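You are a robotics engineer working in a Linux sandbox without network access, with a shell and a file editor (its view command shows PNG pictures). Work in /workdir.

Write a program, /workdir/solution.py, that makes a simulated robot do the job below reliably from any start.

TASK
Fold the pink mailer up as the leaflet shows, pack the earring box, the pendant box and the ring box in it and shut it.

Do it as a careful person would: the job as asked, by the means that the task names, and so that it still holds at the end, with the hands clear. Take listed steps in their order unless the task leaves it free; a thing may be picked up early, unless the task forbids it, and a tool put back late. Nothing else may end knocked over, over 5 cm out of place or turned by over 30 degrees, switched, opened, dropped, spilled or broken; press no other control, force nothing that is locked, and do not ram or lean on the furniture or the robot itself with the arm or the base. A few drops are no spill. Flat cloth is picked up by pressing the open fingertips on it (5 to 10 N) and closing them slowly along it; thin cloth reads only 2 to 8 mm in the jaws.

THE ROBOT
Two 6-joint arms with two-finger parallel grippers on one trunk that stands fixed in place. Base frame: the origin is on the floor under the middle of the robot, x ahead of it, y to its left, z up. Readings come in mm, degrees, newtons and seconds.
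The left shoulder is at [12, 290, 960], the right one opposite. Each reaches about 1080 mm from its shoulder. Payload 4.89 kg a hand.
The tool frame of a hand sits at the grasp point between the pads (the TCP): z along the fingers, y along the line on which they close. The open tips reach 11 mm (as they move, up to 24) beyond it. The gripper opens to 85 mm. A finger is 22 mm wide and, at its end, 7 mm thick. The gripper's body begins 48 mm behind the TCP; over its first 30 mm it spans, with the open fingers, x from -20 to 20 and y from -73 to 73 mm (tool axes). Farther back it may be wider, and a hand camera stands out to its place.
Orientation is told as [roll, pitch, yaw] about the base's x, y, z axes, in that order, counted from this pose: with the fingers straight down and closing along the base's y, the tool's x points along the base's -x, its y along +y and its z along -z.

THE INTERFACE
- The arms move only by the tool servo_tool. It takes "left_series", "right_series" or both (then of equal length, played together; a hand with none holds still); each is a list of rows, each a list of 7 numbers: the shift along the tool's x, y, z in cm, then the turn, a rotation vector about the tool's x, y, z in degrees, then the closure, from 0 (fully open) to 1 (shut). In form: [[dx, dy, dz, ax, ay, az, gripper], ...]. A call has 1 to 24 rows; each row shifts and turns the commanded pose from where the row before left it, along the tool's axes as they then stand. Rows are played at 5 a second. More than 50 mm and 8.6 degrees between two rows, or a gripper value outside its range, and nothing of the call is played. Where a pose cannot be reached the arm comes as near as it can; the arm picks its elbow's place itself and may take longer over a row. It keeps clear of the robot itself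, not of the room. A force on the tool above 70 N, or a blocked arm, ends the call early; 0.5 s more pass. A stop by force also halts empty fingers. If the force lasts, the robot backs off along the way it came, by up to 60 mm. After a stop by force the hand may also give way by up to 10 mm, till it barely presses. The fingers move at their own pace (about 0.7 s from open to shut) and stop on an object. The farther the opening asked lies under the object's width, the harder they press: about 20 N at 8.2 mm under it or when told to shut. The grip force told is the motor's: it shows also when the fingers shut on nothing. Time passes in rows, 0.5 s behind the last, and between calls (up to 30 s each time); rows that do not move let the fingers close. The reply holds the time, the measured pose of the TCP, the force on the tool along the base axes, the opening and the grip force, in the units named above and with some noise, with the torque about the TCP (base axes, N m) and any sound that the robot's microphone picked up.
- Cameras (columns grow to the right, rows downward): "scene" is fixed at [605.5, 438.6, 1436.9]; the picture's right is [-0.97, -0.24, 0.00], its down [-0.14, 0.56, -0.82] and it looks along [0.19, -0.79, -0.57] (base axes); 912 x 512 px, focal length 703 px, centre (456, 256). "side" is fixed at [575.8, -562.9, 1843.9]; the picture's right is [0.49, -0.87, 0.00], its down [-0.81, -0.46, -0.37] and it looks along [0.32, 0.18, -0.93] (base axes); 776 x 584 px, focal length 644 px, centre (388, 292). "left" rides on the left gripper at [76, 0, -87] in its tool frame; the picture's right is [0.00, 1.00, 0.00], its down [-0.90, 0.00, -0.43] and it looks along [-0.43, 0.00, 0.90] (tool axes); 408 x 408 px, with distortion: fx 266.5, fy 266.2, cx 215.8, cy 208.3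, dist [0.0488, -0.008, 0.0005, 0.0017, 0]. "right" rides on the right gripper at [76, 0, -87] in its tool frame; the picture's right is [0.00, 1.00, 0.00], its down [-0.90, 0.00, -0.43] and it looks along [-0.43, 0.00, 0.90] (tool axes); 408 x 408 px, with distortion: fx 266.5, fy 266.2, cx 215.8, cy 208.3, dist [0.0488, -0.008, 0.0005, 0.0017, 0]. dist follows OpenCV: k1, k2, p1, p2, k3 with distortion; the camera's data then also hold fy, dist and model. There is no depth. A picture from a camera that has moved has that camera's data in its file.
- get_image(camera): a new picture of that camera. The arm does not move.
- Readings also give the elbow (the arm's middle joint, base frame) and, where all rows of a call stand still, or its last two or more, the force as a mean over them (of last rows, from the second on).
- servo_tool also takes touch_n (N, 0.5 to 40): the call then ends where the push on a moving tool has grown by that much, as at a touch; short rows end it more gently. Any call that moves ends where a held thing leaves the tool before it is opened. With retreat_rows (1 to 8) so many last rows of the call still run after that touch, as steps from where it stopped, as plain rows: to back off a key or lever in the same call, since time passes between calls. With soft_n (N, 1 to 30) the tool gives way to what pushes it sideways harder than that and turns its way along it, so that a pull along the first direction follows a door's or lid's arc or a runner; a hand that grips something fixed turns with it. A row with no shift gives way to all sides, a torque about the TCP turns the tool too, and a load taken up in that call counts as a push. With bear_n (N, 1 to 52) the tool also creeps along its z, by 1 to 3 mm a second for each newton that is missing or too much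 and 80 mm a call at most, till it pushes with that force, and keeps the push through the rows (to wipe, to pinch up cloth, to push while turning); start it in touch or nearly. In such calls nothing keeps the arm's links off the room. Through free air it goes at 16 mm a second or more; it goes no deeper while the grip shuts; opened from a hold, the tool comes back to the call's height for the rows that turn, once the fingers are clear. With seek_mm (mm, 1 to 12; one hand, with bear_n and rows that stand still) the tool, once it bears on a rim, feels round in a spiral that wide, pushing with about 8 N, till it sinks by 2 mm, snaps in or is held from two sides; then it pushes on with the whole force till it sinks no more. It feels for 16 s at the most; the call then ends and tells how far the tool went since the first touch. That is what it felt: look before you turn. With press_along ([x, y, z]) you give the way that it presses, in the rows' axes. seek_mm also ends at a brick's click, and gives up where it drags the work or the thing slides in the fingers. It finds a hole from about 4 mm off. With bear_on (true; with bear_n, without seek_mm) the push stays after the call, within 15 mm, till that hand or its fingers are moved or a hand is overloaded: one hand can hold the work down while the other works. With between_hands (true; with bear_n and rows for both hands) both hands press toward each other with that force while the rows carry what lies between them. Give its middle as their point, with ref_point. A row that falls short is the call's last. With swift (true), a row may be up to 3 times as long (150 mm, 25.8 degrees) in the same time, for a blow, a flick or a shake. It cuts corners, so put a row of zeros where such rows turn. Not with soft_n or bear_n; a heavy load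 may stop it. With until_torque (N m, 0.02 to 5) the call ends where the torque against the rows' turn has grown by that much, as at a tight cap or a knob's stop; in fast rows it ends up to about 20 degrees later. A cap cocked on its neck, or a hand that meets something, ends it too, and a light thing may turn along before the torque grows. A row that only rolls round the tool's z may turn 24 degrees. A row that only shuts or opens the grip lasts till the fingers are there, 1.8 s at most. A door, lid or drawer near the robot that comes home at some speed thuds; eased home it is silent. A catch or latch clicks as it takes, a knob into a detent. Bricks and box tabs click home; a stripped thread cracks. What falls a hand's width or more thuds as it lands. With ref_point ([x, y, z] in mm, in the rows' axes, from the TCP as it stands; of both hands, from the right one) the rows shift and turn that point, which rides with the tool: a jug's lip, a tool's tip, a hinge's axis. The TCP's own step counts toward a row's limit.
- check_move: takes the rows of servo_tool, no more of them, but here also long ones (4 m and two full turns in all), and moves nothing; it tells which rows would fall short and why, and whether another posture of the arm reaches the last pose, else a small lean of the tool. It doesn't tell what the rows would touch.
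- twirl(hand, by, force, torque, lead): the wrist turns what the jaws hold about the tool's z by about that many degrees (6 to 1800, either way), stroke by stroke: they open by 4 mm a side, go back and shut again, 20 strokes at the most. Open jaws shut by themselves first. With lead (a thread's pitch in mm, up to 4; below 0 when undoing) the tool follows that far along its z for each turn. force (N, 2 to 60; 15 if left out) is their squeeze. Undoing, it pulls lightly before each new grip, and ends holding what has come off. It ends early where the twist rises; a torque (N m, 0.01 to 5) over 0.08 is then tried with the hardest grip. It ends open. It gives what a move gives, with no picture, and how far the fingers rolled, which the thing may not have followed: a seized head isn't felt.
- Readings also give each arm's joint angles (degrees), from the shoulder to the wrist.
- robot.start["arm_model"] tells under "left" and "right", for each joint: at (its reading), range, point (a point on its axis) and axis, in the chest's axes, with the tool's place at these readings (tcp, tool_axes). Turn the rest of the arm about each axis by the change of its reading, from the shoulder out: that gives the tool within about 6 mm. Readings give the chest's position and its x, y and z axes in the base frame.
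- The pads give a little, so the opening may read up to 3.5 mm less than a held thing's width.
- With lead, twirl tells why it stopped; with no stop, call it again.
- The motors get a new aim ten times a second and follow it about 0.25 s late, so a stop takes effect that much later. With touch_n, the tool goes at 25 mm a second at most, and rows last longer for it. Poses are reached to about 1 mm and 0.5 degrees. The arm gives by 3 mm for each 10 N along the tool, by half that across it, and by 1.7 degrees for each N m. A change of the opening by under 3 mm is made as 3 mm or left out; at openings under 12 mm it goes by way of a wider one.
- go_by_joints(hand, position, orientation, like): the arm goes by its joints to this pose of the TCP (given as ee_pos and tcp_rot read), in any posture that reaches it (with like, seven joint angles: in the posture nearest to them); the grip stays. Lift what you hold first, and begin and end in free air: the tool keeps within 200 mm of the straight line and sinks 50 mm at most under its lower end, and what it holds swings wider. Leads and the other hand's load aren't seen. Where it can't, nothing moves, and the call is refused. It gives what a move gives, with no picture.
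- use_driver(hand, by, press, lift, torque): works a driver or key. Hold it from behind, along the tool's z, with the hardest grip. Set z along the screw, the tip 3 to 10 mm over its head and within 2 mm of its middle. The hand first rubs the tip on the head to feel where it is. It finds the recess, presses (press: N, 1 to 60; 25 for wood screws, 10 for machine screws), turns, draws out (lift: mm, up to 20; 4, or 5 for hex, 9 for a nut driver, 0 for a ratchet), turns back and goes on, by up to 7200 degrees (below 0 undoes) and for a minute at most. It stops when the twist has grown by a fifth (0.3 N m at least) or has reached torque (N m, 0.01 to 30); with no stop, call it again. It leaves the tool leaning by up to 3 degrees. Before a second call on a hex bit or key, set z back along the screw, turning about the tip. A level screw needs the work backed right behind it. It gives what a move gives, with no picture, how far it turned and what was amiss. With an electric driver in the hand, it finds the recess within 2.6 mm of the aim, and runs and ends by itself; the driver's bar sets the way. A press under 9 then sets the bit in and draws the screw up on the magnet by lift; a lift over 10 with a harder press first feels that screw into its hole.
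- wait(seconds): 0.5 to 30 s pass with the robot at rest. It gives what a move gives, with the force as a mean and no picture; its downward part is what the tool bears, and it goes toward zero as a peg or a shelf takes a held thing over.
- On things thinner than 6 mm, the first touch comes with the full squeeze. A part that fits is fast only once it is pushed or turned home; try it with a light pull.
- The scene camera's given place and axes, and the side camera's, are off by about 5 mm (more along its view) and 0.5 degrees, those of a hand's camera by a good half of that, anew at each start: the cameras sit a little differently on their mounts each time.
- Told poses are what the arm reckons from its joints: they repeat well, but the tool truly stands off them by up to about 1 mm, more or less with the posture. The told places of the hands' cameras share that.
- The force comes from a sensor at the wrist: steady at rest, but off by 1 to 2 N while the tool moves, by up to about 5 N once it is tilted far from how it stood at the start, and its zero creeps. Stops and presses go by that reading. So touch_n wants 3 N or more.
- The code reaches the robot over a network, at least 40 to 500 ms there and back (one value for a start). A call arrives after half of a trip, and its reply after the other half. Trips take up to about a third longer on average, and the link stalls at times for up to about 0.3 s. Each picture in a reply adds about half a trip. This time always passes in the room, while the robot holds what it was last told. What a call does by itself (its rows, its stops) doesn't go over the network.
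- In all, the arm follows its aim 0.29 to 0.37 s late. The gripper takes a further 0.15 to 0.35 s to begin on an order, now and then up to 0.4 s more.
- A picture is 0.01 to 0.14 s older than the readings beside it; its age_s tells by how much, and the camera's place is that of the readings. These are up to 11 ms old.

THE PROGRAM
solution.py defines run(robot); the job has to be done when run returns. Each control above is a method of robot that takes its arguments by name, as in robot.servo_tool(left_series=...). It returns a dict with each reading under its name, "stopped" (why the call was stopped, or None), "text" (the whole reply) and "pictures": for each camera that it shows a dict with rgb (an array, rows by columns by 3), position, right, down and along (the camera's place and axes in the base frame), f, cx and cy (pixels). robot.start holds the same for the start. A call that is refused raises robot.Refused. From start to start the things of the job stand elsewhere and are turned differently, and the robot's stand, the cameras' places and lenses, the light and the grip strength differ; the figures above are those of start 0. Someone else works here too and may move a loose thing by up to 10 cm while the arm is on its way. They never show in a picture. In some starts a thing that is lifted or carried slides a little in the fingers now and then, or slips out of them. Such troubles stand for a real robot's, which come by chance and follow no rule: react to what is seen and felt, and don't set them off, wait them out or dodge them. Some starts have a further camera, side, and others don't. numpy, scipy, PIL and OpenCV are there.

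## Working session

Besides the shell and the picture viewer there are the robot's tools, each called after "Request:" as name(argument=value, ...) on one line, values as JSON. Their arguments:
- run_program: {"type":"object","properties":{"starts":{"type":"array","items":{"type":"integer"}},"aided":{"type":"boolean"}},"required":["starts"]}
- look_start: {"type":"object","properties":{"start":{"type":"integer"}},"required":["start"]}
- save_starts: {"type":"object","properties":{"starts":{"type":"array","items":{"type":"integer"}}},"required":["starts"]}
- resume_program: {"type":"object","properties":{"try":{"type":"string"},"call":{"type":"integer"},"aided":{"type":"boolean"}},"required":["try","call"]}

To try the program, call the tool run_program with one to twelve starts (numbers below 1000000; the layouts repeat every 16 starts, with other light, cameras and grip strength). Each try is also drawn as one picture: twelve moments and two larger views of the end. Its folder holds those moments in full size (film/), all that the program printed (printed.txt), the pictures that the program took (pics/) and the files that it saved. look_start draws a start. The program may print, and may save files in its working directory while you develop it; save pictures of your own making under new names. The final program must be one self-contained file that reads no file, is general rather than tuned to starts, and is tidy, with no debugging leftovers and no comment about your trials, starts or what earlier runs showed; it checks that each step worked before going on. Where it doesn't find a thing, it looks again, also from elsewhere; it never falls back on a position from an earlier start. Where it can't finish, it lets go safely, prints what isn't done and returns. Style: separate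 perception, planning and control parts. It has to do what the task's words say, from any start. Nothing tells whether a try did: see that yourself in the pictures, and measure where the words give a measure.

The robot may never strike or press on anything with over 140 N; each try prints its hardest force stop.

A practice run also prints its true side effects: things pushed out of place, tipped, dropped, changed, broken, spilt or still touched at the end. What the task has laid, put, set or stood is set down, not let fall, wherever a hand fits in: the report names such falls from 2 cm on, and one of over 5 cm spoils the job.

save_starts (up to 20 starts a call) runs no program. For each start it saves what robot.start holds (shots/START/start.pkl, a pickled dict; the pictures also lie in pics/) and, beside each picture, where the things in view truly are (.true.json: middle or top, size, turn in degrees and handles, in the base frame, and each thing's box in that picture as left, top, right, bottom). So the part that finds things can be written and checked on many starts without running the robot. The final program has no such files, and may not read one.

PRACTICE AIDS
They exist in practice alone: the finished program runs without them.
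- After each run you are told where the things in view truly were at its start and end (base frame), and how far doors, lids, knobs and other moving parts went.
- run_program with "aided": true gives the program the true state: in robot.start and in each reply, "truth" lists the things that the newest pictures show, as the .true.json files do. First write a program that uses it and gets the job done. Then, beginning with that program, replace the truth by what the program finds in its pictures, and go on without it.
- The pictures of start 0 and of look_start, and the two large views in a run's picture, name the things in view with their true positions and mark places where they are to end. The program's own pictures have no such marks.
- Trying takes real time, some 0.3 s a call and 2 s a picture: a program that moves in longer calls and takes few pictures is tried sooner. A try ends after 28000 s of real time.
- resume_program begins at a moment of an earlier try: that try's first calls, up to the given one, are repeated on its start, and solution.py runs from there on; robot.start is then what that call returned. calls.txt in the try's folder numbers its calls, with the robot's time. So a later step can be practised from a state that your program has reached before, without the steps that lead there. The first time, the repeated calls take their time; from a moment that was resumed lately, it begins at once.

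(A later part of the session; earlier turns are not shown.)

Request:
run_program(starts=[19,31,23,12,14,9], aided=true)

```text
start 19: the program ran to its end; ended at 927 s after 442 calls; force stops 0; side effects: none; picture: runs/073_start19/film.png
truly, at the start (base frame, mm): pink mailer middle [835.0, -423.0, 741.0], turned -65.0 degrees; earring box middle [717.0, -172.0, 750.0], turned 71.0 degrees; pink mailer inside top [839.0, -421.0, 743.0], turned -65.0 degrees; pendant box middle [936.0, -184.0, 749.0], turned 172.0 degrees; ring box middle [854.0, -213.0, 752.0], turned 134.0 degrees; polish jar middle [755.0, -35.0, 760.0], turned -90.0 degrees; cleaner bottle middle [755.0, -92.0, 773.0], turned -90.0 degrees; wax stick middle [813.0, -35.0, 763.0], turned -90.0 degrees; ear back tin middle [817.0, -92.0, 760.0], turned -90.0 degrees; dusting brush middle [865.0, -35.0, 772.0], turned -90.0 degrees; yellow cloth middle [881.0, 128.0, 756.0], its own corners [[781.0, 159.0, 752.0], [801.0, 90.0, 752.0], [966.0, 114.0, 741.0], [954.0, 210.0, 741.0]], 29% lying open; pink mailer left front ear middle [728.0, -361.0, 741.0], turned to -0.0 degrees (shut 90.0, open 0.0); pink mailer front wall middle [769.0, -453.0, 741.0], turned to 0.0 degrees (shut 90.0, open 0.0); buffing block middle [893.0, -92.0, 758.0], turned -90.0 degrees; pink mailer right front ear middle [813.0, -544.0, 741.0], turned to -0.0 degrees (shut 90.0, open 0.0); pink mailer left outer wall middle [790.0, -325.0, 741.0], turned to -0.0 degrees (shut 90.0, open 0.0)
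truly, at the end (base frame, mm): pink mailer middle [702.0, -341.0, 741.0], turned -92.0 degrees; earring box middle [702.0, -383.0, 753.0], turned 87.0 degrees; pink mailer inside top [706.0, -342.0, 743.0], turned -92.0 degrees; pendant box middle [706.0, -293.0, 752.0], turned 88.0 degrees; ring box middle [703.0, -334.0, 755.0], turned 88.0 degrees; pink mailer right wall top middle [699.0, -422.0, 789.0], turned to 92.3 degrees (shut 90.0, open 0.0); pink mailer right lid wing middle [700.0, -413.0, 770.0], turned to 93.0 degrees (shut 90.0, open 0.0); pink mailer right front ear middle [671.0, -420.0, 764.0], turned to 89.4 degrees (shut 90.0, open 0.0); pink mailer right outer wall middle [699.0, -425.0, 766.0], turned to 89.4 degrees (shut 90.0, open 0.0); pink mailer right inner wall middle [699.0, -418.0, 766.0], turned to 86.8 degrees (shut 90.0, open 0.0); pink mailer right back ear middle [727.0, -423.0, 764.0], turned to 89.4 degrees (shut 90.0, open 0.0); pink mailer lid middle [703.0, -341.0, 787.0], turned to 91.5 degrees (shut 90.0, open 0.0); pink mailer front wall middle [653.0, -339.0, 765.0], turned to 89.2 degrees (shut 90.0, open 0.0); pink mailer tuck flap middle [656.0, -340.0, 764.0], turned to 88.0 degrees (shut 90.0, open 0.0); pink mailer back wall middle [751.0, -343.0, 766.0], turned to 91.3 degrees (shut 90.0, open 0.0); pink mailer left wall top middle [706.0, -261.0, 789.0], turned to 91.4 degrees (shut 90.0, open 0.0)
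truly, parts that move: pink mailer left front ear turns from 90 (shut) to 0 (open) degrees: -0 at the start, -0 to 169.6 on the way, 89.4 at the end; pink mailer front wall turns from 90 (shut) to 0 (open) degrees: 0 at the start, 0 to 90.9 on the way, 89.2 at the end; pink mailer right front ear turns from 90 (shut) to 0 (open) degrees: -0 at the start, -0 to 172 on the way, 89.4 at the end; pink mailer left outer wall turns from 90 (shut) to 0 (open) degrees: -0 at the start, -0.1 to 90.5 on the way, 89.4 at the end; pink mailer left wall top turns from 90 (shut) to 0 (open) degrees: -0 at the start, -0.1 to 99.2 on the way, 91.4 at the end; pink mailer left inner wall turns from 90 (shut) to 0 (open) degrees: 0 at the start, 0 to 109.4 on the way, 87.8 at the end; pink mailer right outer wall turns from 90 (shut) to 0 (open) degrees: -0 at the start, -0.1 to 90.5 on the way, 89.4 at the end; pink mailer right wall top turns from 90 (shut) to 0 (open) degrees: -0 at the start, -0.3 to 99 on the way, 92.3 at the end

start 31: the program ran to its end; ended at 271 s after 113 calls; force stops 0; side effects: none; picture: runs/073_start31/film.png
truly, at the start (base frame, mm): pink mailer middle [822.0, -468.0, 741.0], turned -78.0 degrees; earring box middle [765.0, -229.0, 750.0], turned 81.0 degrees; pink mailer inside top [826.0, -468.0, 743.0], turned -78.0 degrees; pendant box middle [652.0, -259.0, 749.0], turned 36.0 degrees; ring box middle [845.0, -223.0, 752.0], turned -31.0 degrees; polish jar middle [705.0, -85.0, 760.0], turned -90.0 degrees; cleaner bottle middle [705.0, -142.0, 773.0], turned -90.0 degrees; wax stick middle [763.0, -85.0, 763.0], turned -90.0 degrees; pink mailer front wall middle [751.0, -484.0, 741.0], turned to 0.0 degrees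 (shut 90.0, open 0.0); pink mailer left front ear middle [731.0, -385.0, 741.0], turned to -0.0 degrees (shut 90.0, open 0.0); ear back tin middle [767.0, -142.0, 760.0], turned -90.0 degrees; dusting brush middle [815.0, -85.0, 772.0], turned -90.0 degrees; pink mailer right front ear middle [774.0, -582.0, 741.0], turned to -0.0 degrees (shut 90.0, open 0.0); yellow cloth middle [831.0, 78.0, 756.0], its own corners [[731.0, 109.0, 752.0], [751.0, 40.0, 752.0], [916.0, 64.0, 741.0], [904.0, 160.0, 741.0]], 29% lying open; pink mailer left outer wall middle [799.0, -363.0, 741.0], turned to -0.0 degrees (shut 90.0, open 0.0); buffing block middle [843.0, -142.0, 758.0], turned -90.0 degrees
truly, at the end (base frame, mm): pink mailer middle [688.0, -289.0, 742.0], turned 180.0 degrees; earring box middle [733.0, -745.0, 750.0], turned 90.0 degrees; pink mailer inside top [688.0, -293.0, 743.0], turned 180.0 degrees; pendant box middle [648.0, -745.0, 749.0], turned 90.0 degrees; ring box middle [821.0, -745.0, 752.0], turned 0.0 degrees; pink mailer back wall middle [688.0, -362.0, 742.0], turned to 0.0 degrees (shut 90.0, open 0.0); pink mailer front wall middle [688.0, -216.0, 742.0], turned to 0.5 degrees (shut 90.0, open 0.0); pink mailer left outer wall middle [796.0, -289.0, 742.0], turned to -0.0 degrees (shut 90.0, open 0.0); pink mailer right outer wall middle [581.0, -288.0, 741.0], turned to -0.0 degrees (shut 90.0, open 0.0); pink mailer left back ear middle [789.0, -360.0, 742.0], turned to 0.1 degrees (shut 90.0, open 0.0); pink mailer right back ear middle [587.0, -360.0, 742.0], turned to 0.1 degrees (shut 90.0, open 0.0); cleaner bottle middle [705.0, -142.0, 773.0], turned -90.0 degrees; pink mailer lid middle [688.0, -433.0, 742.0], turned to -0.0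 degrees (shut 90.0, open 0.0); pink mailer left front ear middle [789.0, -217.0, 742.0], turned to 0.0 degrees (shut 90.0, open 0.0); pink mailer left wall top middle [823.0, -289.0, 742.0], turned to 0.1 degrees (shut 90.0, open 0.0); pink mailer right front ear middle [587.0, -217.0, 742.0], turned to 0.8 degrees (shut 90.0, open 0.0)
truly, parts that move: pink mailer front wall turns from 90 (shut) to 0 (open) degrees: 0 at the start, 0 to 0.5 on the way, 0.5 at the end; pink mailer left front ear turns from 90 (shut) to 0 (open) degrees: -0 at the start, -0 to -0 on the way, 0 at the end; pink mailer right front ear turns from 90 (shut) to 0 (open) degrees: -0 at the start, -0 to 0.8 on the way, 0.8 at the end; pink mailer left outer wall turns from 90 (shut) to 0 (open) degrees: -0 at the start, -0 to -0 on the way, -0 at the end; pink mailer left wall top turns from 90 (shut) to 0 (open) degrees: -0 at the start, -0 to 0.2 on the way, 0.1 at the end; pink mailer left inner wall turns from 90 (shut) to 0 (open) degrees: 0 at the start, 0 to 0.1 on the way, 0.1 at the end; pink mailer right outer wall turns from 90 (shut) to 0 (open) degrees: -0 at the start, -0.1 to -0 on the way, -0 at the end; pink mailer right wall top turns from 90 (shut) to 0 (open) degrees: -0 at the start, -0 to 0.5 on the way, 0.5 at the end
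113 TROUBLE the mailer could not be pinned down

start 23: the program ran to its end; ended at 956 s after 429 calls; force stops 0; side effects: none; picture: runs/073_start23/film.png
truly, at the start (base frame, mm): pink mailer middle [828.0, -386.0, 741.0], turned -177.0 degrees; earring box middle [735.0, -179.0, 750.0], turned -172.0 degrees; pink mailer inside top [828.0, -390.0, 743.0], turned -177.0 degrees; pendant box middle [852.0, -209.0, 749.0], turned -119.0 degrees; ring box middle [939.0, -151.0, 752.0], turned -13.0 degrees; polish jar middle [755.0, -35.0, 760.0], turned -90.0 degrees; cleaner bottle middle [755.0, -92.0, 773.0], turned -90.0 degrees; wax stick middle [813.0, -35.0, 763.0], turned -90.0 degrees; dusting brush middle [865.0, -35.0, 772.0], turned -90.0 degrees; ear back tin middle [817.0, -92.0, 760.0], turned -90.0 degrees; yellow cloth middle [881.0, 128.0, 756.0], its own corners [[781.0, 159.0, 752.0], [801.0, 90.0, 752.0], [966.0, 114.0, 741.0], [954.0, 210.0, 741.0]], 29% lying open; pink mailer right inner wall middle [667.0, -395.0, 741.0], turned to -0.0 degrees (shut 90.0, open 0.0); buffing block middle [893.0, -92.0, 758.0], turned -90.0 degrees; pink mailer right wall top middle [693.0, -393.0, 741.0], turned to -0.0 degrees (shut 90.0, open 0.0); pink mailer right outer wall middle [720.0, -392.0, 741.0], turned to -0.0 degrees (shut 90.0, open 0.0); pink mailer right back ear middle [731.0, -463.0, 741.0], turned to 0.0 degrees (shut 90.0, open 0.0)
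truly, at the end (base frame, mm): pink mailer middle [700.0, -338.0, 741.0], turned -91.0 degrees; earring box middle [701.0, -377.0, 753.0], turned 179.0 degrees; pink mailer inside top [704.0, -339.0, 743.0], turned -91.0 degrees; pendant box middle [702.0, -291.0, 752.0], turned -90.0 degrees; ring box middle [699.0, -332.0, 755.0], turned 0.0 degrees; pink mailer right wall top middle [699.0, -419.0, 789.0], turned to 92.7 degrees (shut 90.0, open 0.0); pink mailer right lid wing middle [700.0, -409.0, 770.0], turned to 95.8 degrees (shut 90.0, open 0.0); pink mailer right front ear middle [671.0, -418.0, 764.0], turned to 89.4 degrees (shut 90.0, open 0.0); pink mailer right outer wall middle [699.0, -422.0, 766.0], turned to 89.4 degrees (shut 90.0, open 0.0); pink mailer right inner wall middle [699.0, -415.0, 766.0], turned to 86.5 degrees (shut 90.0, open 0.0); pink mailer right back ear middle [727.0, -419.0, 764.0], turned to 89.4 degrees (shut 90.0, open 0.0); pink mailer lid middle [700.0, -338.0, 787.0], turned to 91.5 degrees (shut 90.0, open 0.0); pink mailer front wall middle [651.0, -338.0, 765.0], turned to 89.2 degrees (shut 90.0, open 0.0); pink mailer tuck flap middle [654.0, -338.0, 764.0], turned to 87.9 degrees (shut 90.0, open 0.0); pink mailer back wall middle [748.0, -339.0, 766.0], turned to 91.3 degrees (shut 90.0, open 0.0); pink mailer left wall top middle [701.0, -258.0, 789.0], turned to 90.7 degrees (shut 90.0, open 0.0)
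truly, parts that move: pink mailer right inner wall turns from 90 (shut) to 0 (open) degrees: -0 at the start, -0.8 to 108.4 on the way, 86.5 at the end; pink mailer right wall top turns from 90 (shut) to 0 (open) degrees: -0 at the start, -1.1 to 99 on the way, 92.7 at the end; pink mailer right outer wall turns from 90 (shut) to 0 (open) degrees: -0 at the start, -0.1 to 90.5 on the way, 89.4 at the end; pink mailer right back ear turns from 90 (shut) to 0 (open) degrees: 0 at the start, 0 to 170.3 on the way, 89.4 at the end; pink mailer right front ear turns from 90 (shut) to 0 (open) degrees: -0 at the start, -0 to 170.1 on the way, 89.4 at the end; pink mailer right lid wing turns from 90 (shut) to 0 (open) degrees: 0 at the start, -1.3 to 172 on the way, 95.8 at the end; pink mailer tuck flap turns from 90 (shut) to 0 (open) degrees: -0 at the start, -0 to 127.2 on the way, 87.9 at the end; pink mailer lid turns from 90 (shut) to 0 (open) degrees: -0 at the start, -10 to 91.5 on the way, 91.5 at the end

start 12: the program ran to its end; ended at 892 s after 428 calls; force stops 0; side effects: none; picture: runs/073_start12/film.png
truly, at the start (base frame, mm): pink mailer middle [877.0, -329.0, 741.0], turned 166.0 degrees; earring box middle [714.0, -191.0, 750.0], turned 22.0 degrees; pink mailer inside top [876.0, -333.0, 743.0], turned 166.0 degrees; pendant box middle [818.0, -124.0, 749.0], turned -25.0 degrees; ring box middle [949.0, -179.0, 752.0], turned 178.0 degrees; polish jar middle [755.0, 15.0, 760.0], turned -90.0 degrees; cleaner bottle middle [755.0, -42.0, 773.0], turned -90.0 degrees; wax stick middle [813.0, 15.0, 763.0], turned -90.0 degrees; pink mailer right lid wing middle [756.0, -449.0, 741.0], turned to 0.0 degrees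 (shut 90.0, open 0.0); ear back tin middle [817.0, -42.0, 760.0], turned -90.0 degrees; dusting brush middle [865.0, 15.0, 772.0], turned -90.0 degrees; pink mailer right back ear middle [762.0, -375.0, 741.0], turned to 0.0 degrees (shut 90.0, open 0.0); pink mailer tuck flap middle [827.0, -535.0, 741.0], turned to -0.0 degrees (shut 90.0, open 0.0); yellow cloth middle [881.0, 178.0, 756.0], its own corners [[781.0, 209.0, 752.0], [801.0, 140.0, 752.0], [966.0, 164.0, 741.0], [954.0, 260.0, 741.0]], 29% lying open; pink mailer lid middle [843.0, -469.0, 741.0], turned to -0.0 degrees (shut 90.0, open 0.0); pink mailer right inner wall middle [720.0, -291.0, 741.0], turned to 0.0 degrees (shut 90.0, open 0.0)
truly, at the end (base frame, mm): pink mailer middle [708.0, -334.0, 741.0], turned -91.0 degrees; earring box middle [710.0, -376.0, 753.0], turned -1.0 degrees; pink mailer inside top [712.0, -334.0, 743.0], turned -91.0 degrees; pendant box middle [710.0, -288.0, 752.0], turned -91.0 degrees; ring box middle [710.0, -329.0, 755.0], turned 179.0 degrees; pink mailer right wall top middle [708.0, -414.0, 789.0], turned to 92.5 degrees (shut 90.0, open 0.0); pink mailer right front ear middle [679.0, -414.0, 764.0], turned to 89.4 degrees (shut 90.0, open 0.0); pink mailer right lid wing middle [708.0, -406.0, 770.0], turned to 91.9 degrees (shut 90.0, open 0.0); pink mailer right outer wall middle [708.0, -418.0, 766.0], turned to 89.4 degrees (shut 90.0, open 0.0); pink mailer right inner wall middle [708.0, -411.0, 766.0], turned to 86.6 degrees (shut 90.0, open 0.0); pink mailer right back ear middle [735.0, -415.0, 764.0], turned to 89.4 degrees (shut 90.0, open 0.0); pink mailer lid middle [709.0, -334.0, 787.0], turned to 91.5 degrees (shut 90.0, open 0.0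); pink mailer front wall middle [659.0, -334.0, 765.0], turned to 89.3 degrees (shut 90.0, open 0.0); pink mailer tuck flap middle [662.0, -334.0, 764.0], turned to 87.9 degrees (shut 90.0, open 0.0); pink mailer back wall middle [757.0, -335.0, 766.0], turned to 91.3 degrees (shut 90.0, open 0.0); pink mailer left wall top middle [709.0, -254.0, 790.0], turned to 90.4 degrees (shut 90.0, open 0.0)
truly, parts that move: pink mailer right lid wing turns from 90 (shut) to 0 (open) degrees: 0 at the start, -0.8 to 167.2 on the way, 91.9 at the end; pink mailer right back ear turns from 90 (shut) to 0 (open) degrees: 0 at the start, 0 to 168.9 on the way, 89.4 at the end; pink mailer tuck flap turns from 90 (shut) to 0 (open) degrees: -0 at the start, -0 to 127.2 on the way, 87.9 at the end; pink mailer lid turns from 90 (shut) to 0 (open) degrees: -0 at the start, -9.6 to 91.5 on the way, 91.5 at the end; pink mailer right inner wall turns from 90 (shut) to 0 (open) degrees: 0 at the start, 0 to 109.5 on the way, 86.6 at the end; pink mailer right wall top turns from 90 (shut) to 0 (open) degrees: -0 at the start, -0 to 99 on the way, 92.5 at the end; pink mailer left lid wing turns from 90 (shut) to 0 (open) degrees: 0 at the start, 0 to 166.6 on the way, 91.6 at the end; pink mailer back wall turns from 90 (shut) to 0 (open) degrees: -0 at the start, -0.2 to 91.6 on the way, 91.3 at the end

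start 14: the program ran to its end; ended at 886 s after 426 calls; force stops 0; side effects: none; picture: runs/073_start14/film.png
truly, at the start (base frame, mm): pink mailer middle [774.0, -475.0, 741.0], turned -58.0 degrees; earring box middle [727.0, -208.0, 750.0], turned 83.0 degrees; pink mailer inside top [778.0, -473.0, 743.0], turned -58.0 degrees; pendant box middle [806.0, -156.0, 749.0], turned -95.0 degrees; ring box middle [944.0, -263.0, 752.0], turned 167.0 degrees; pink mailer left front ear middle [660.0, -427.0, 741.0], turned to -0.0 degrees (shut 90.0, open 0.0); polish jar middle [705.0, -35.0, 760.0], turned -90.0 degrees; cleaner bottle middle [705.0, -92.0, 773.0], turned -90.0 degrees; wax stick middle [763.0, -35.0, 763.0], turned -90.0 degrees; pink mailer front wall middle [712.0, -513.0, 741.0], turned to 0.0 degrees (shut 90.0, open 0.0); pink mailer left inner wall middle [689.0, -338.0, 741.0], turned to 0.0 degrees (shut 90.0, open 0.0); pink mailer left wall top middle [703.0, -360.0, 741.0], turned to -0.0 degrees (shut 90.0, open 0.0); ear back tin middle [767.0, -92.0, 760.0], turned -90.0 degrees; pink mailer left outer wall middle [718.0, -383.0, 741.0], turned to -0.0 degrees (shut 90.0, open 0.0); dusting brush middle [815.0, -35.0, 772.0], turned -90.0 degrees; buffing block middle [843.0, -92.0, 758.0], turned -90.0 degrees
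truly, at the end (base frame, mm): pink mailer middle [659.0, -333.0, 741.0], turned -95.0 degrees; earring box middle [654.0, -375.0, 753.0], turned 85.0 degrees; pink mailer inside top [663.0, -334.0, 743.0], turned -95.0 degrees; pendant box middle [666.0, -285.0, 752.0], turned -95.0 degrees; ring box middle [660.0, -327.0, 755.0], turned 175.0 degrees; pink mailer right wall top middle [652.0, -413.0, 789.0], turned to 92.5 degrees (shut 90.0, open 0.0); pink mailer right lid wing middle [653.0, -404.0, 770.0], turned to 93.2 degrees (shut 90.0, open 0.0); pink mailer right front ear middle [624.0, -411.0, 764.0], turned to 89.4 degrees (shut 90.0, open 0.0); pink mailer right outer wall middle [652.0, -417.0, 766.0], turned to 89.4 degrees (shut 90.0, open 0.0); pink mailer right inner wall middle [652.0, -410.0, 766.0], turned to 86.7 degrees (shut 90.0, open 0.0); pink mailer right back ear middle [680.0, -416.0, 764.0], turned to 89.4 degrees (shut 90.0, open 0.0); pink mailer lid middle [659.0, -333.0, 787.0], turned to 91.5 degrees (shut 90.0, open 0.0); pink mailer front wall middle [610.0, -329.0, 765.0], turned to 89.2 degrees (shut 90.0, open 0.0); pink mailer tuck flap middle [613.0, -330.0, 764.0], turned to 88.0 degrees (shut 90.0, open 0.0); pink mailer back wall middle [707.0, -337.0, 766.0], turned to 91.3 degrees (shut 90.0, open 0.0); pink mailer left wall top middle [665.0, -253.0, 789.0], turned to 91.2 degrees (shut 90.0, open 0.0)
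truly, parts that move: pink mailer left front ear turns from 90 (shut) to 0 (open) degrees: -0 at the start, -0 to 170.1 on the way, 89.4 at the end; pink mailer front wall turns from 90 (shut) to 0 (open) degrees: 0 at the start, 0 to 90.7 on the way, 89.2 at the end; pink mailer left inner wall turns from 90 (shut) to 0 (open) degrees: 0 at the start, 0 to 109.5 on the way, 88 at the end; pink mailer left wall top turns from 90 (shut) to 0 (open) degrees: -0 at the start, -0 to 99.2 on the way, 91.2 at the end; pink mailer left outer wall turns from 90 (shut) to 0 (open) degrees: -0 at the start, -0.2 to 90.5 on the way, 89.4 at the end; pink mailer right front ear turns from 90 (shut) to 0 (open) degrees: -0 at the start, -0 to 170.8 on the way, 89.4 at the end; pink mailer right outer wall turns from 90 (shut) to 0 (open) degrees: -0 at the start, -0.1 to 90.5 on the way, 89.4 at the end; pink mailer right wall top turns from 90 (shut) to 0 (open) degrees: -0 at the start, -0 to 98.8 on the way, 92.5 at the end

start 9: the program ran to its end; ended at 922 s after 456 calls; force stops 0; side effects: none; picture: runs/073_start9/film.png
truly, at the start (base frame, mm): pink mailer middle [815.0, -434.0, 741.0], turned 24.0 degrees; earring box middle [657.0, -176.0, 750.0], turned 178.0 degrees; pink mailer inside top [814.0, -431.0, 743.0], turned 24.0 degrees; pendant box middle [774.0, -144.0, 749.0], turned 0.0 degrees; ring box middle [918.0, -210.0, 752.0], turned 170.0 degrees; pink mailer left inner wall middle [668.0, -500.0, 741.0], turned to 0.0 degrees (shut 90.0, open 0.0); pink mailer left back ear middle [694.0, -410.0, 741.0], turned to 0.0 degrees (shut 90.0, open 0.0); pink mailer left wall top middle [692.0, -489.0, 741.0], turned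 to -0.0 degrees (shut 90.0, open 0.0); pink mailer left lid wing middle [675.0, -338.0, 741.0], turned to 0.0 degrees (shut 90.0, open 0.0); pink mailer left outer wall middle [717.0, -478.0, 741.0], turned to -0.0 degrees (shut 90.0, open 0.0); polish jar middle [705.0, 15.0, 760.0], turned -90.0 degrees; cleaner bottle middle [705.0, -42.0, 773.0], turned -90.0 degrees; wax stick middle [763.0, 15.0, 763.0], turned -90.0 degrees; pink mailer left front ear middle [752.0, -541.0, 741.0], turned to -0.0 degrees (shut 90.0, open 0.0); ear back tin middle [767.0, -42.0, 760.0], turned -90.0 degrees; pink mailer lid middle [756.0, -302.0, 741.0], turned to -0.0 degrees (shut 90.0, open 0.0)
truly, at the end (base frame, mm): pink mailer middle [645.0, -337.0, 741.0], turned -92.0 degrees; earring box middle [646.0, -378.0, 753.0], turned 177.0 degrees; pink mailer inside top [649.0, -338.0, 743.0], turned -92.0 degrees; pendant box middle [647.0, -291.0, 752.0], turned -93.0 degrees; ring box middle [647.0, -330.0, 755.0], turned 177.0 degrees; pink mailer right wall top middle [641.0, -418.0, 789.0], turned to 92.4 degrees (shut 90.0, open 0.0); pink mailer right lid wing middle [642.0, -408.0, 770.0], turned to 93.7 degrees (shut 90.0, open 0.0); pink mailer right front ear middle [613.0, -416.0, 764.0], turned to 89.4 degrees (shut 90.0, open 0.0); pink mailer right outer wall middle [641.0, -421.0, 766.0], turned to 89.4 degrees (shut 90.0, open 0.0); pink mailer right inner wall middle [642.0, -414.0, 766.0], turned to 86.8 degrees (shut 90.0, open 0.0); pink mailer right back ear middle [669.0, -419.0, 764.0], turned to 89.4 degrees (shut 90.0, open 0.0); pink mailer lid middle [645.0, -338.0, 787.0], turned to 91.5 degrees (shut 90.0, open 0.0); pink mailer front wall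 middle [596.0, -335.0, 765.0], turned to 89.2 degrees (shut 90.0, open 0.0); pink mailer tuck flap middle [599.0, -336.0, 764.0], turned to 87.9 degrees (shut 90.0, open 0.0); pink mailer back wall middle [693.0, -340.0, 766.0], turned to 91.3 degrees (shut 90.0, open 0.0); pink mailer left wall top middle [648.0, -257.0, 789.0], turned to 91.9 degrees (shut 90.0, open 0.0)
truly, parts that move: pink mailer left inner wall turns from 90 (shut) to 0 (open) degrees: 0 at the start, 0 to 109.5 on the way, 87.3 at the end; pink mailer left back ear turns from 90 (shut) to 0 (open) degrees: 0 at the start, 0 to 170.6 on the way, 89.4 at the end; pink mailer left wall top turns from 90 (shut) to 0 (open) degrees: -0 at the start, -0 to 98.4 on the way, 91.9 at the end; pink mailer left lid wing turns from 90 (shut) to 0 (open) degrees: 0 at the start, 0 to 171.9 on the way, 94.4 at the end; pink mailer left outer wall turns from 90 (shut) to 0 (open) degrees: -0 at the start, -0.1 to 90.4 on the way, 89.4 at the end; pink mailer left front ear turns from 90 (shut) to 0 (open) degrees: -0 at the start, -0 to 169.9 on the way, 89.4 at the end; pink mailer lid turns from 90 (shut) to 0 (open) degrees: -0 at the start, -9.3 to 91.5 on the way, 91.5 at the end; pink mailer back wall turns from 90 (shut) to 0 (open) degrees: -0 at the start, -0.1 to 91.6 on the way, 91.3 at the end
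```

```bash
cd /workdir; tail -14 runs/073_start31/log.txt | cut -c1-170; ls runs/073_start31/pics | tail -4; for s in 19 23 12 14 9; do echo "# $s"; grep -E "bw=8|lid=|rw=|lw=|OFF" runs/073_start$s/log.txt | grep -v "OFF left.*85[0-9]\." | cut -d']' -f1,3- | cut -c1-130; done
```

```text
== 0 finding the things call 0 
19 calib z 739.6 [0.9 2.4 3.2] [-0.13, 0.05, 0.41] [ 822. -468.] -78.0 t0 err [ 1.  -0.3] 0.0 
== 1 clearing the boxes away call 19 595.0
== 2 creasing the right side call 55 
57 card 0.99 [ 822. -468.] -78.0 t0 err [ 1.1 -0.1] 0.0 
64 card 1.00 [ 720. -412.] -99.0 t0 err [1.1 0.2] -0.5 
72 card 0.99 [ 692. -285.] -173.0 t0 err [-0.1  1.2] -0.2 
79 card 0.99 [ 688. -289.] 180.0 t0 err [-0.4  0.4] -0.5 
88 card 0.99 [ 688. -289.] 180.0 t0 err [-0.3  0.5] -0.5 
96 card 0.99 [ 688. -289.] 180.0 t0 err [-0.2  0.4] -0.5 
104 card 0.99 [ 688. -289.] 180.0 t0 err [-0.2  0.3] -0.5 
113 card 0.99 [ 688. -289.] 180.0 t0 err [-0.3  0.3] -0.5 
113 TROUBLE the mailer could not be pinned down ['<lambda>', 'crease', 'pin']
132_right.json
132_right.png
143_right.json
143_right.png
# 19
233 card 0.83 [ 702. -337.] -0.1 bw=88(88) fw=90(90) lid=-10(0)
299 card 0.86 [ 707. -340.] -0.3 rw=93(94)
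318 card 0.84 [ 708. -341.] 0.1 lw=93(95)
409 card 0.86 [ 708. -341.] -0.3 lid=-1(-1) | earr [39.  0.] 0 | pend [-45.   2.] 0 | ring [-6. -0.] 0
431 card 0.93 [ 703. -342.] -0.5 flap=101(88) lid=75(76) | earr [41.  0.] -1 | pend [-48.   1.] 0 | ring [-8. -0.] 0
442 card 0.93 [ 702. -341.] -0.5 lid=92(112) | earr [42.  1.] -1 | pend [-48.   2.] 0 | ring [-7.  1.] 0
# 23
230 card 0.79 [ 701. -337.] -0.5 bw=87(84) fw=87(88) lid=-8(0)
232 card 0.82 [ 701. -337.] -0.5 bw=88(85) fw=88(89) lid=-10(0)
298 card 0.81 [ 706. -341.] 0.1 rw=96(96)
317 card 0.81 [ 706. -340.] -0.1 lw=94(95)
396 card 0.79 [ 706. -338.] -0.0 lid=-1(-2) | earr [40.  2.] 0 | pend [-45.   3.] 0 | ring [-5. -1.] 1
418 card 0.93 [ 700. -339.] 0.2 flap=101(88) lid=73(74) | earr [38.  2.] 0 | pend [-47.   2.] 1 | ring [-7. -1.] 0
429 card 0.91 [ 700. -338.] 0.2 lid=92(115) | earr [39.  2.] 0 | pend [-47.   1.] 1 | ring [-6. -1.] 1
# 12
230 card 0.83 [ 703. -338.] -0.5 bw=86(85) fw=87(87) lid=-4(0)
296 card 0.81 [ 707. -340.] -0.5 rw=92(90)
315 card 0.87 [ 708. -339.] 0.0 lw=92(93)
407 card 0.90 [ 707. -334.] 0.3 lid=-1(-2) | earr [40.  3.] 0 | pend [-44.   1.] 0 | ring [-5.  2.] 0
428 card 0.95 [ 708. -334.] 0.4 lid=92(117) | earr [42.  3.] 0 | pend [-46.   1.] 0 | ring [-5.  2.] 0
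# 14
239 card 0.84 [ 652. -335.] -0.6 bw=87(86) fw=89(89) lid=-8(0)
306 card 0.86 [ 656. -337.] -0.8 rw=93(93)
325 card 0.85 [ 658. -337.] -0.5 lw=92(93)
405 card 0.84 [ 658. -334.] -0.5 lid=-1(-1) | earr [40. -1.] 0 | pend [-44.   4.] 0 | ring [-6.  2.] 0
426 card 0.92 [ 659. -333.] -0.5 lid=92(112) | earr [42. -1.] 0 | pend [-48.   3.] 0 | ring [-6.  0.] 0
# 9
241 card 0.89 [ 652. -338.] -0.2 bw=87(86) fw=88(88) lid=-7(0)
312 card 0.87 [ 656. -340.] -0.5 rw=94(94)
331 card 0.89 [ 656. -339.] -0.6 lw=94(95)
411 card 0.89 [ 656. -337.] -0.7 lid=-1(-2) | earr [39.  2.] -1 | pend [-46.   0.] 0 | ring [-7.  2.] -1
433 card 0.94 [ 650. -338.] 0.1 flap=100(88) lid=76(77) | earr [40.  3.] 0 | pend [-48.  -1.] 0 | ring [-8.  2.] 0
445 card 0.93 [ 645. -338.] 0.3 flap=100(88) lid=76(77) | earr [40.  3.] 0 | pend [-47.  -0.] 0 | ring [-8.  3.] 0
456 card 0.87 [ 645. -337.] -0.6 lid=92(115) | earr [41.  2.] -1 | pend [-46.   0.] -1 | ring [-7.  2.] -1
```

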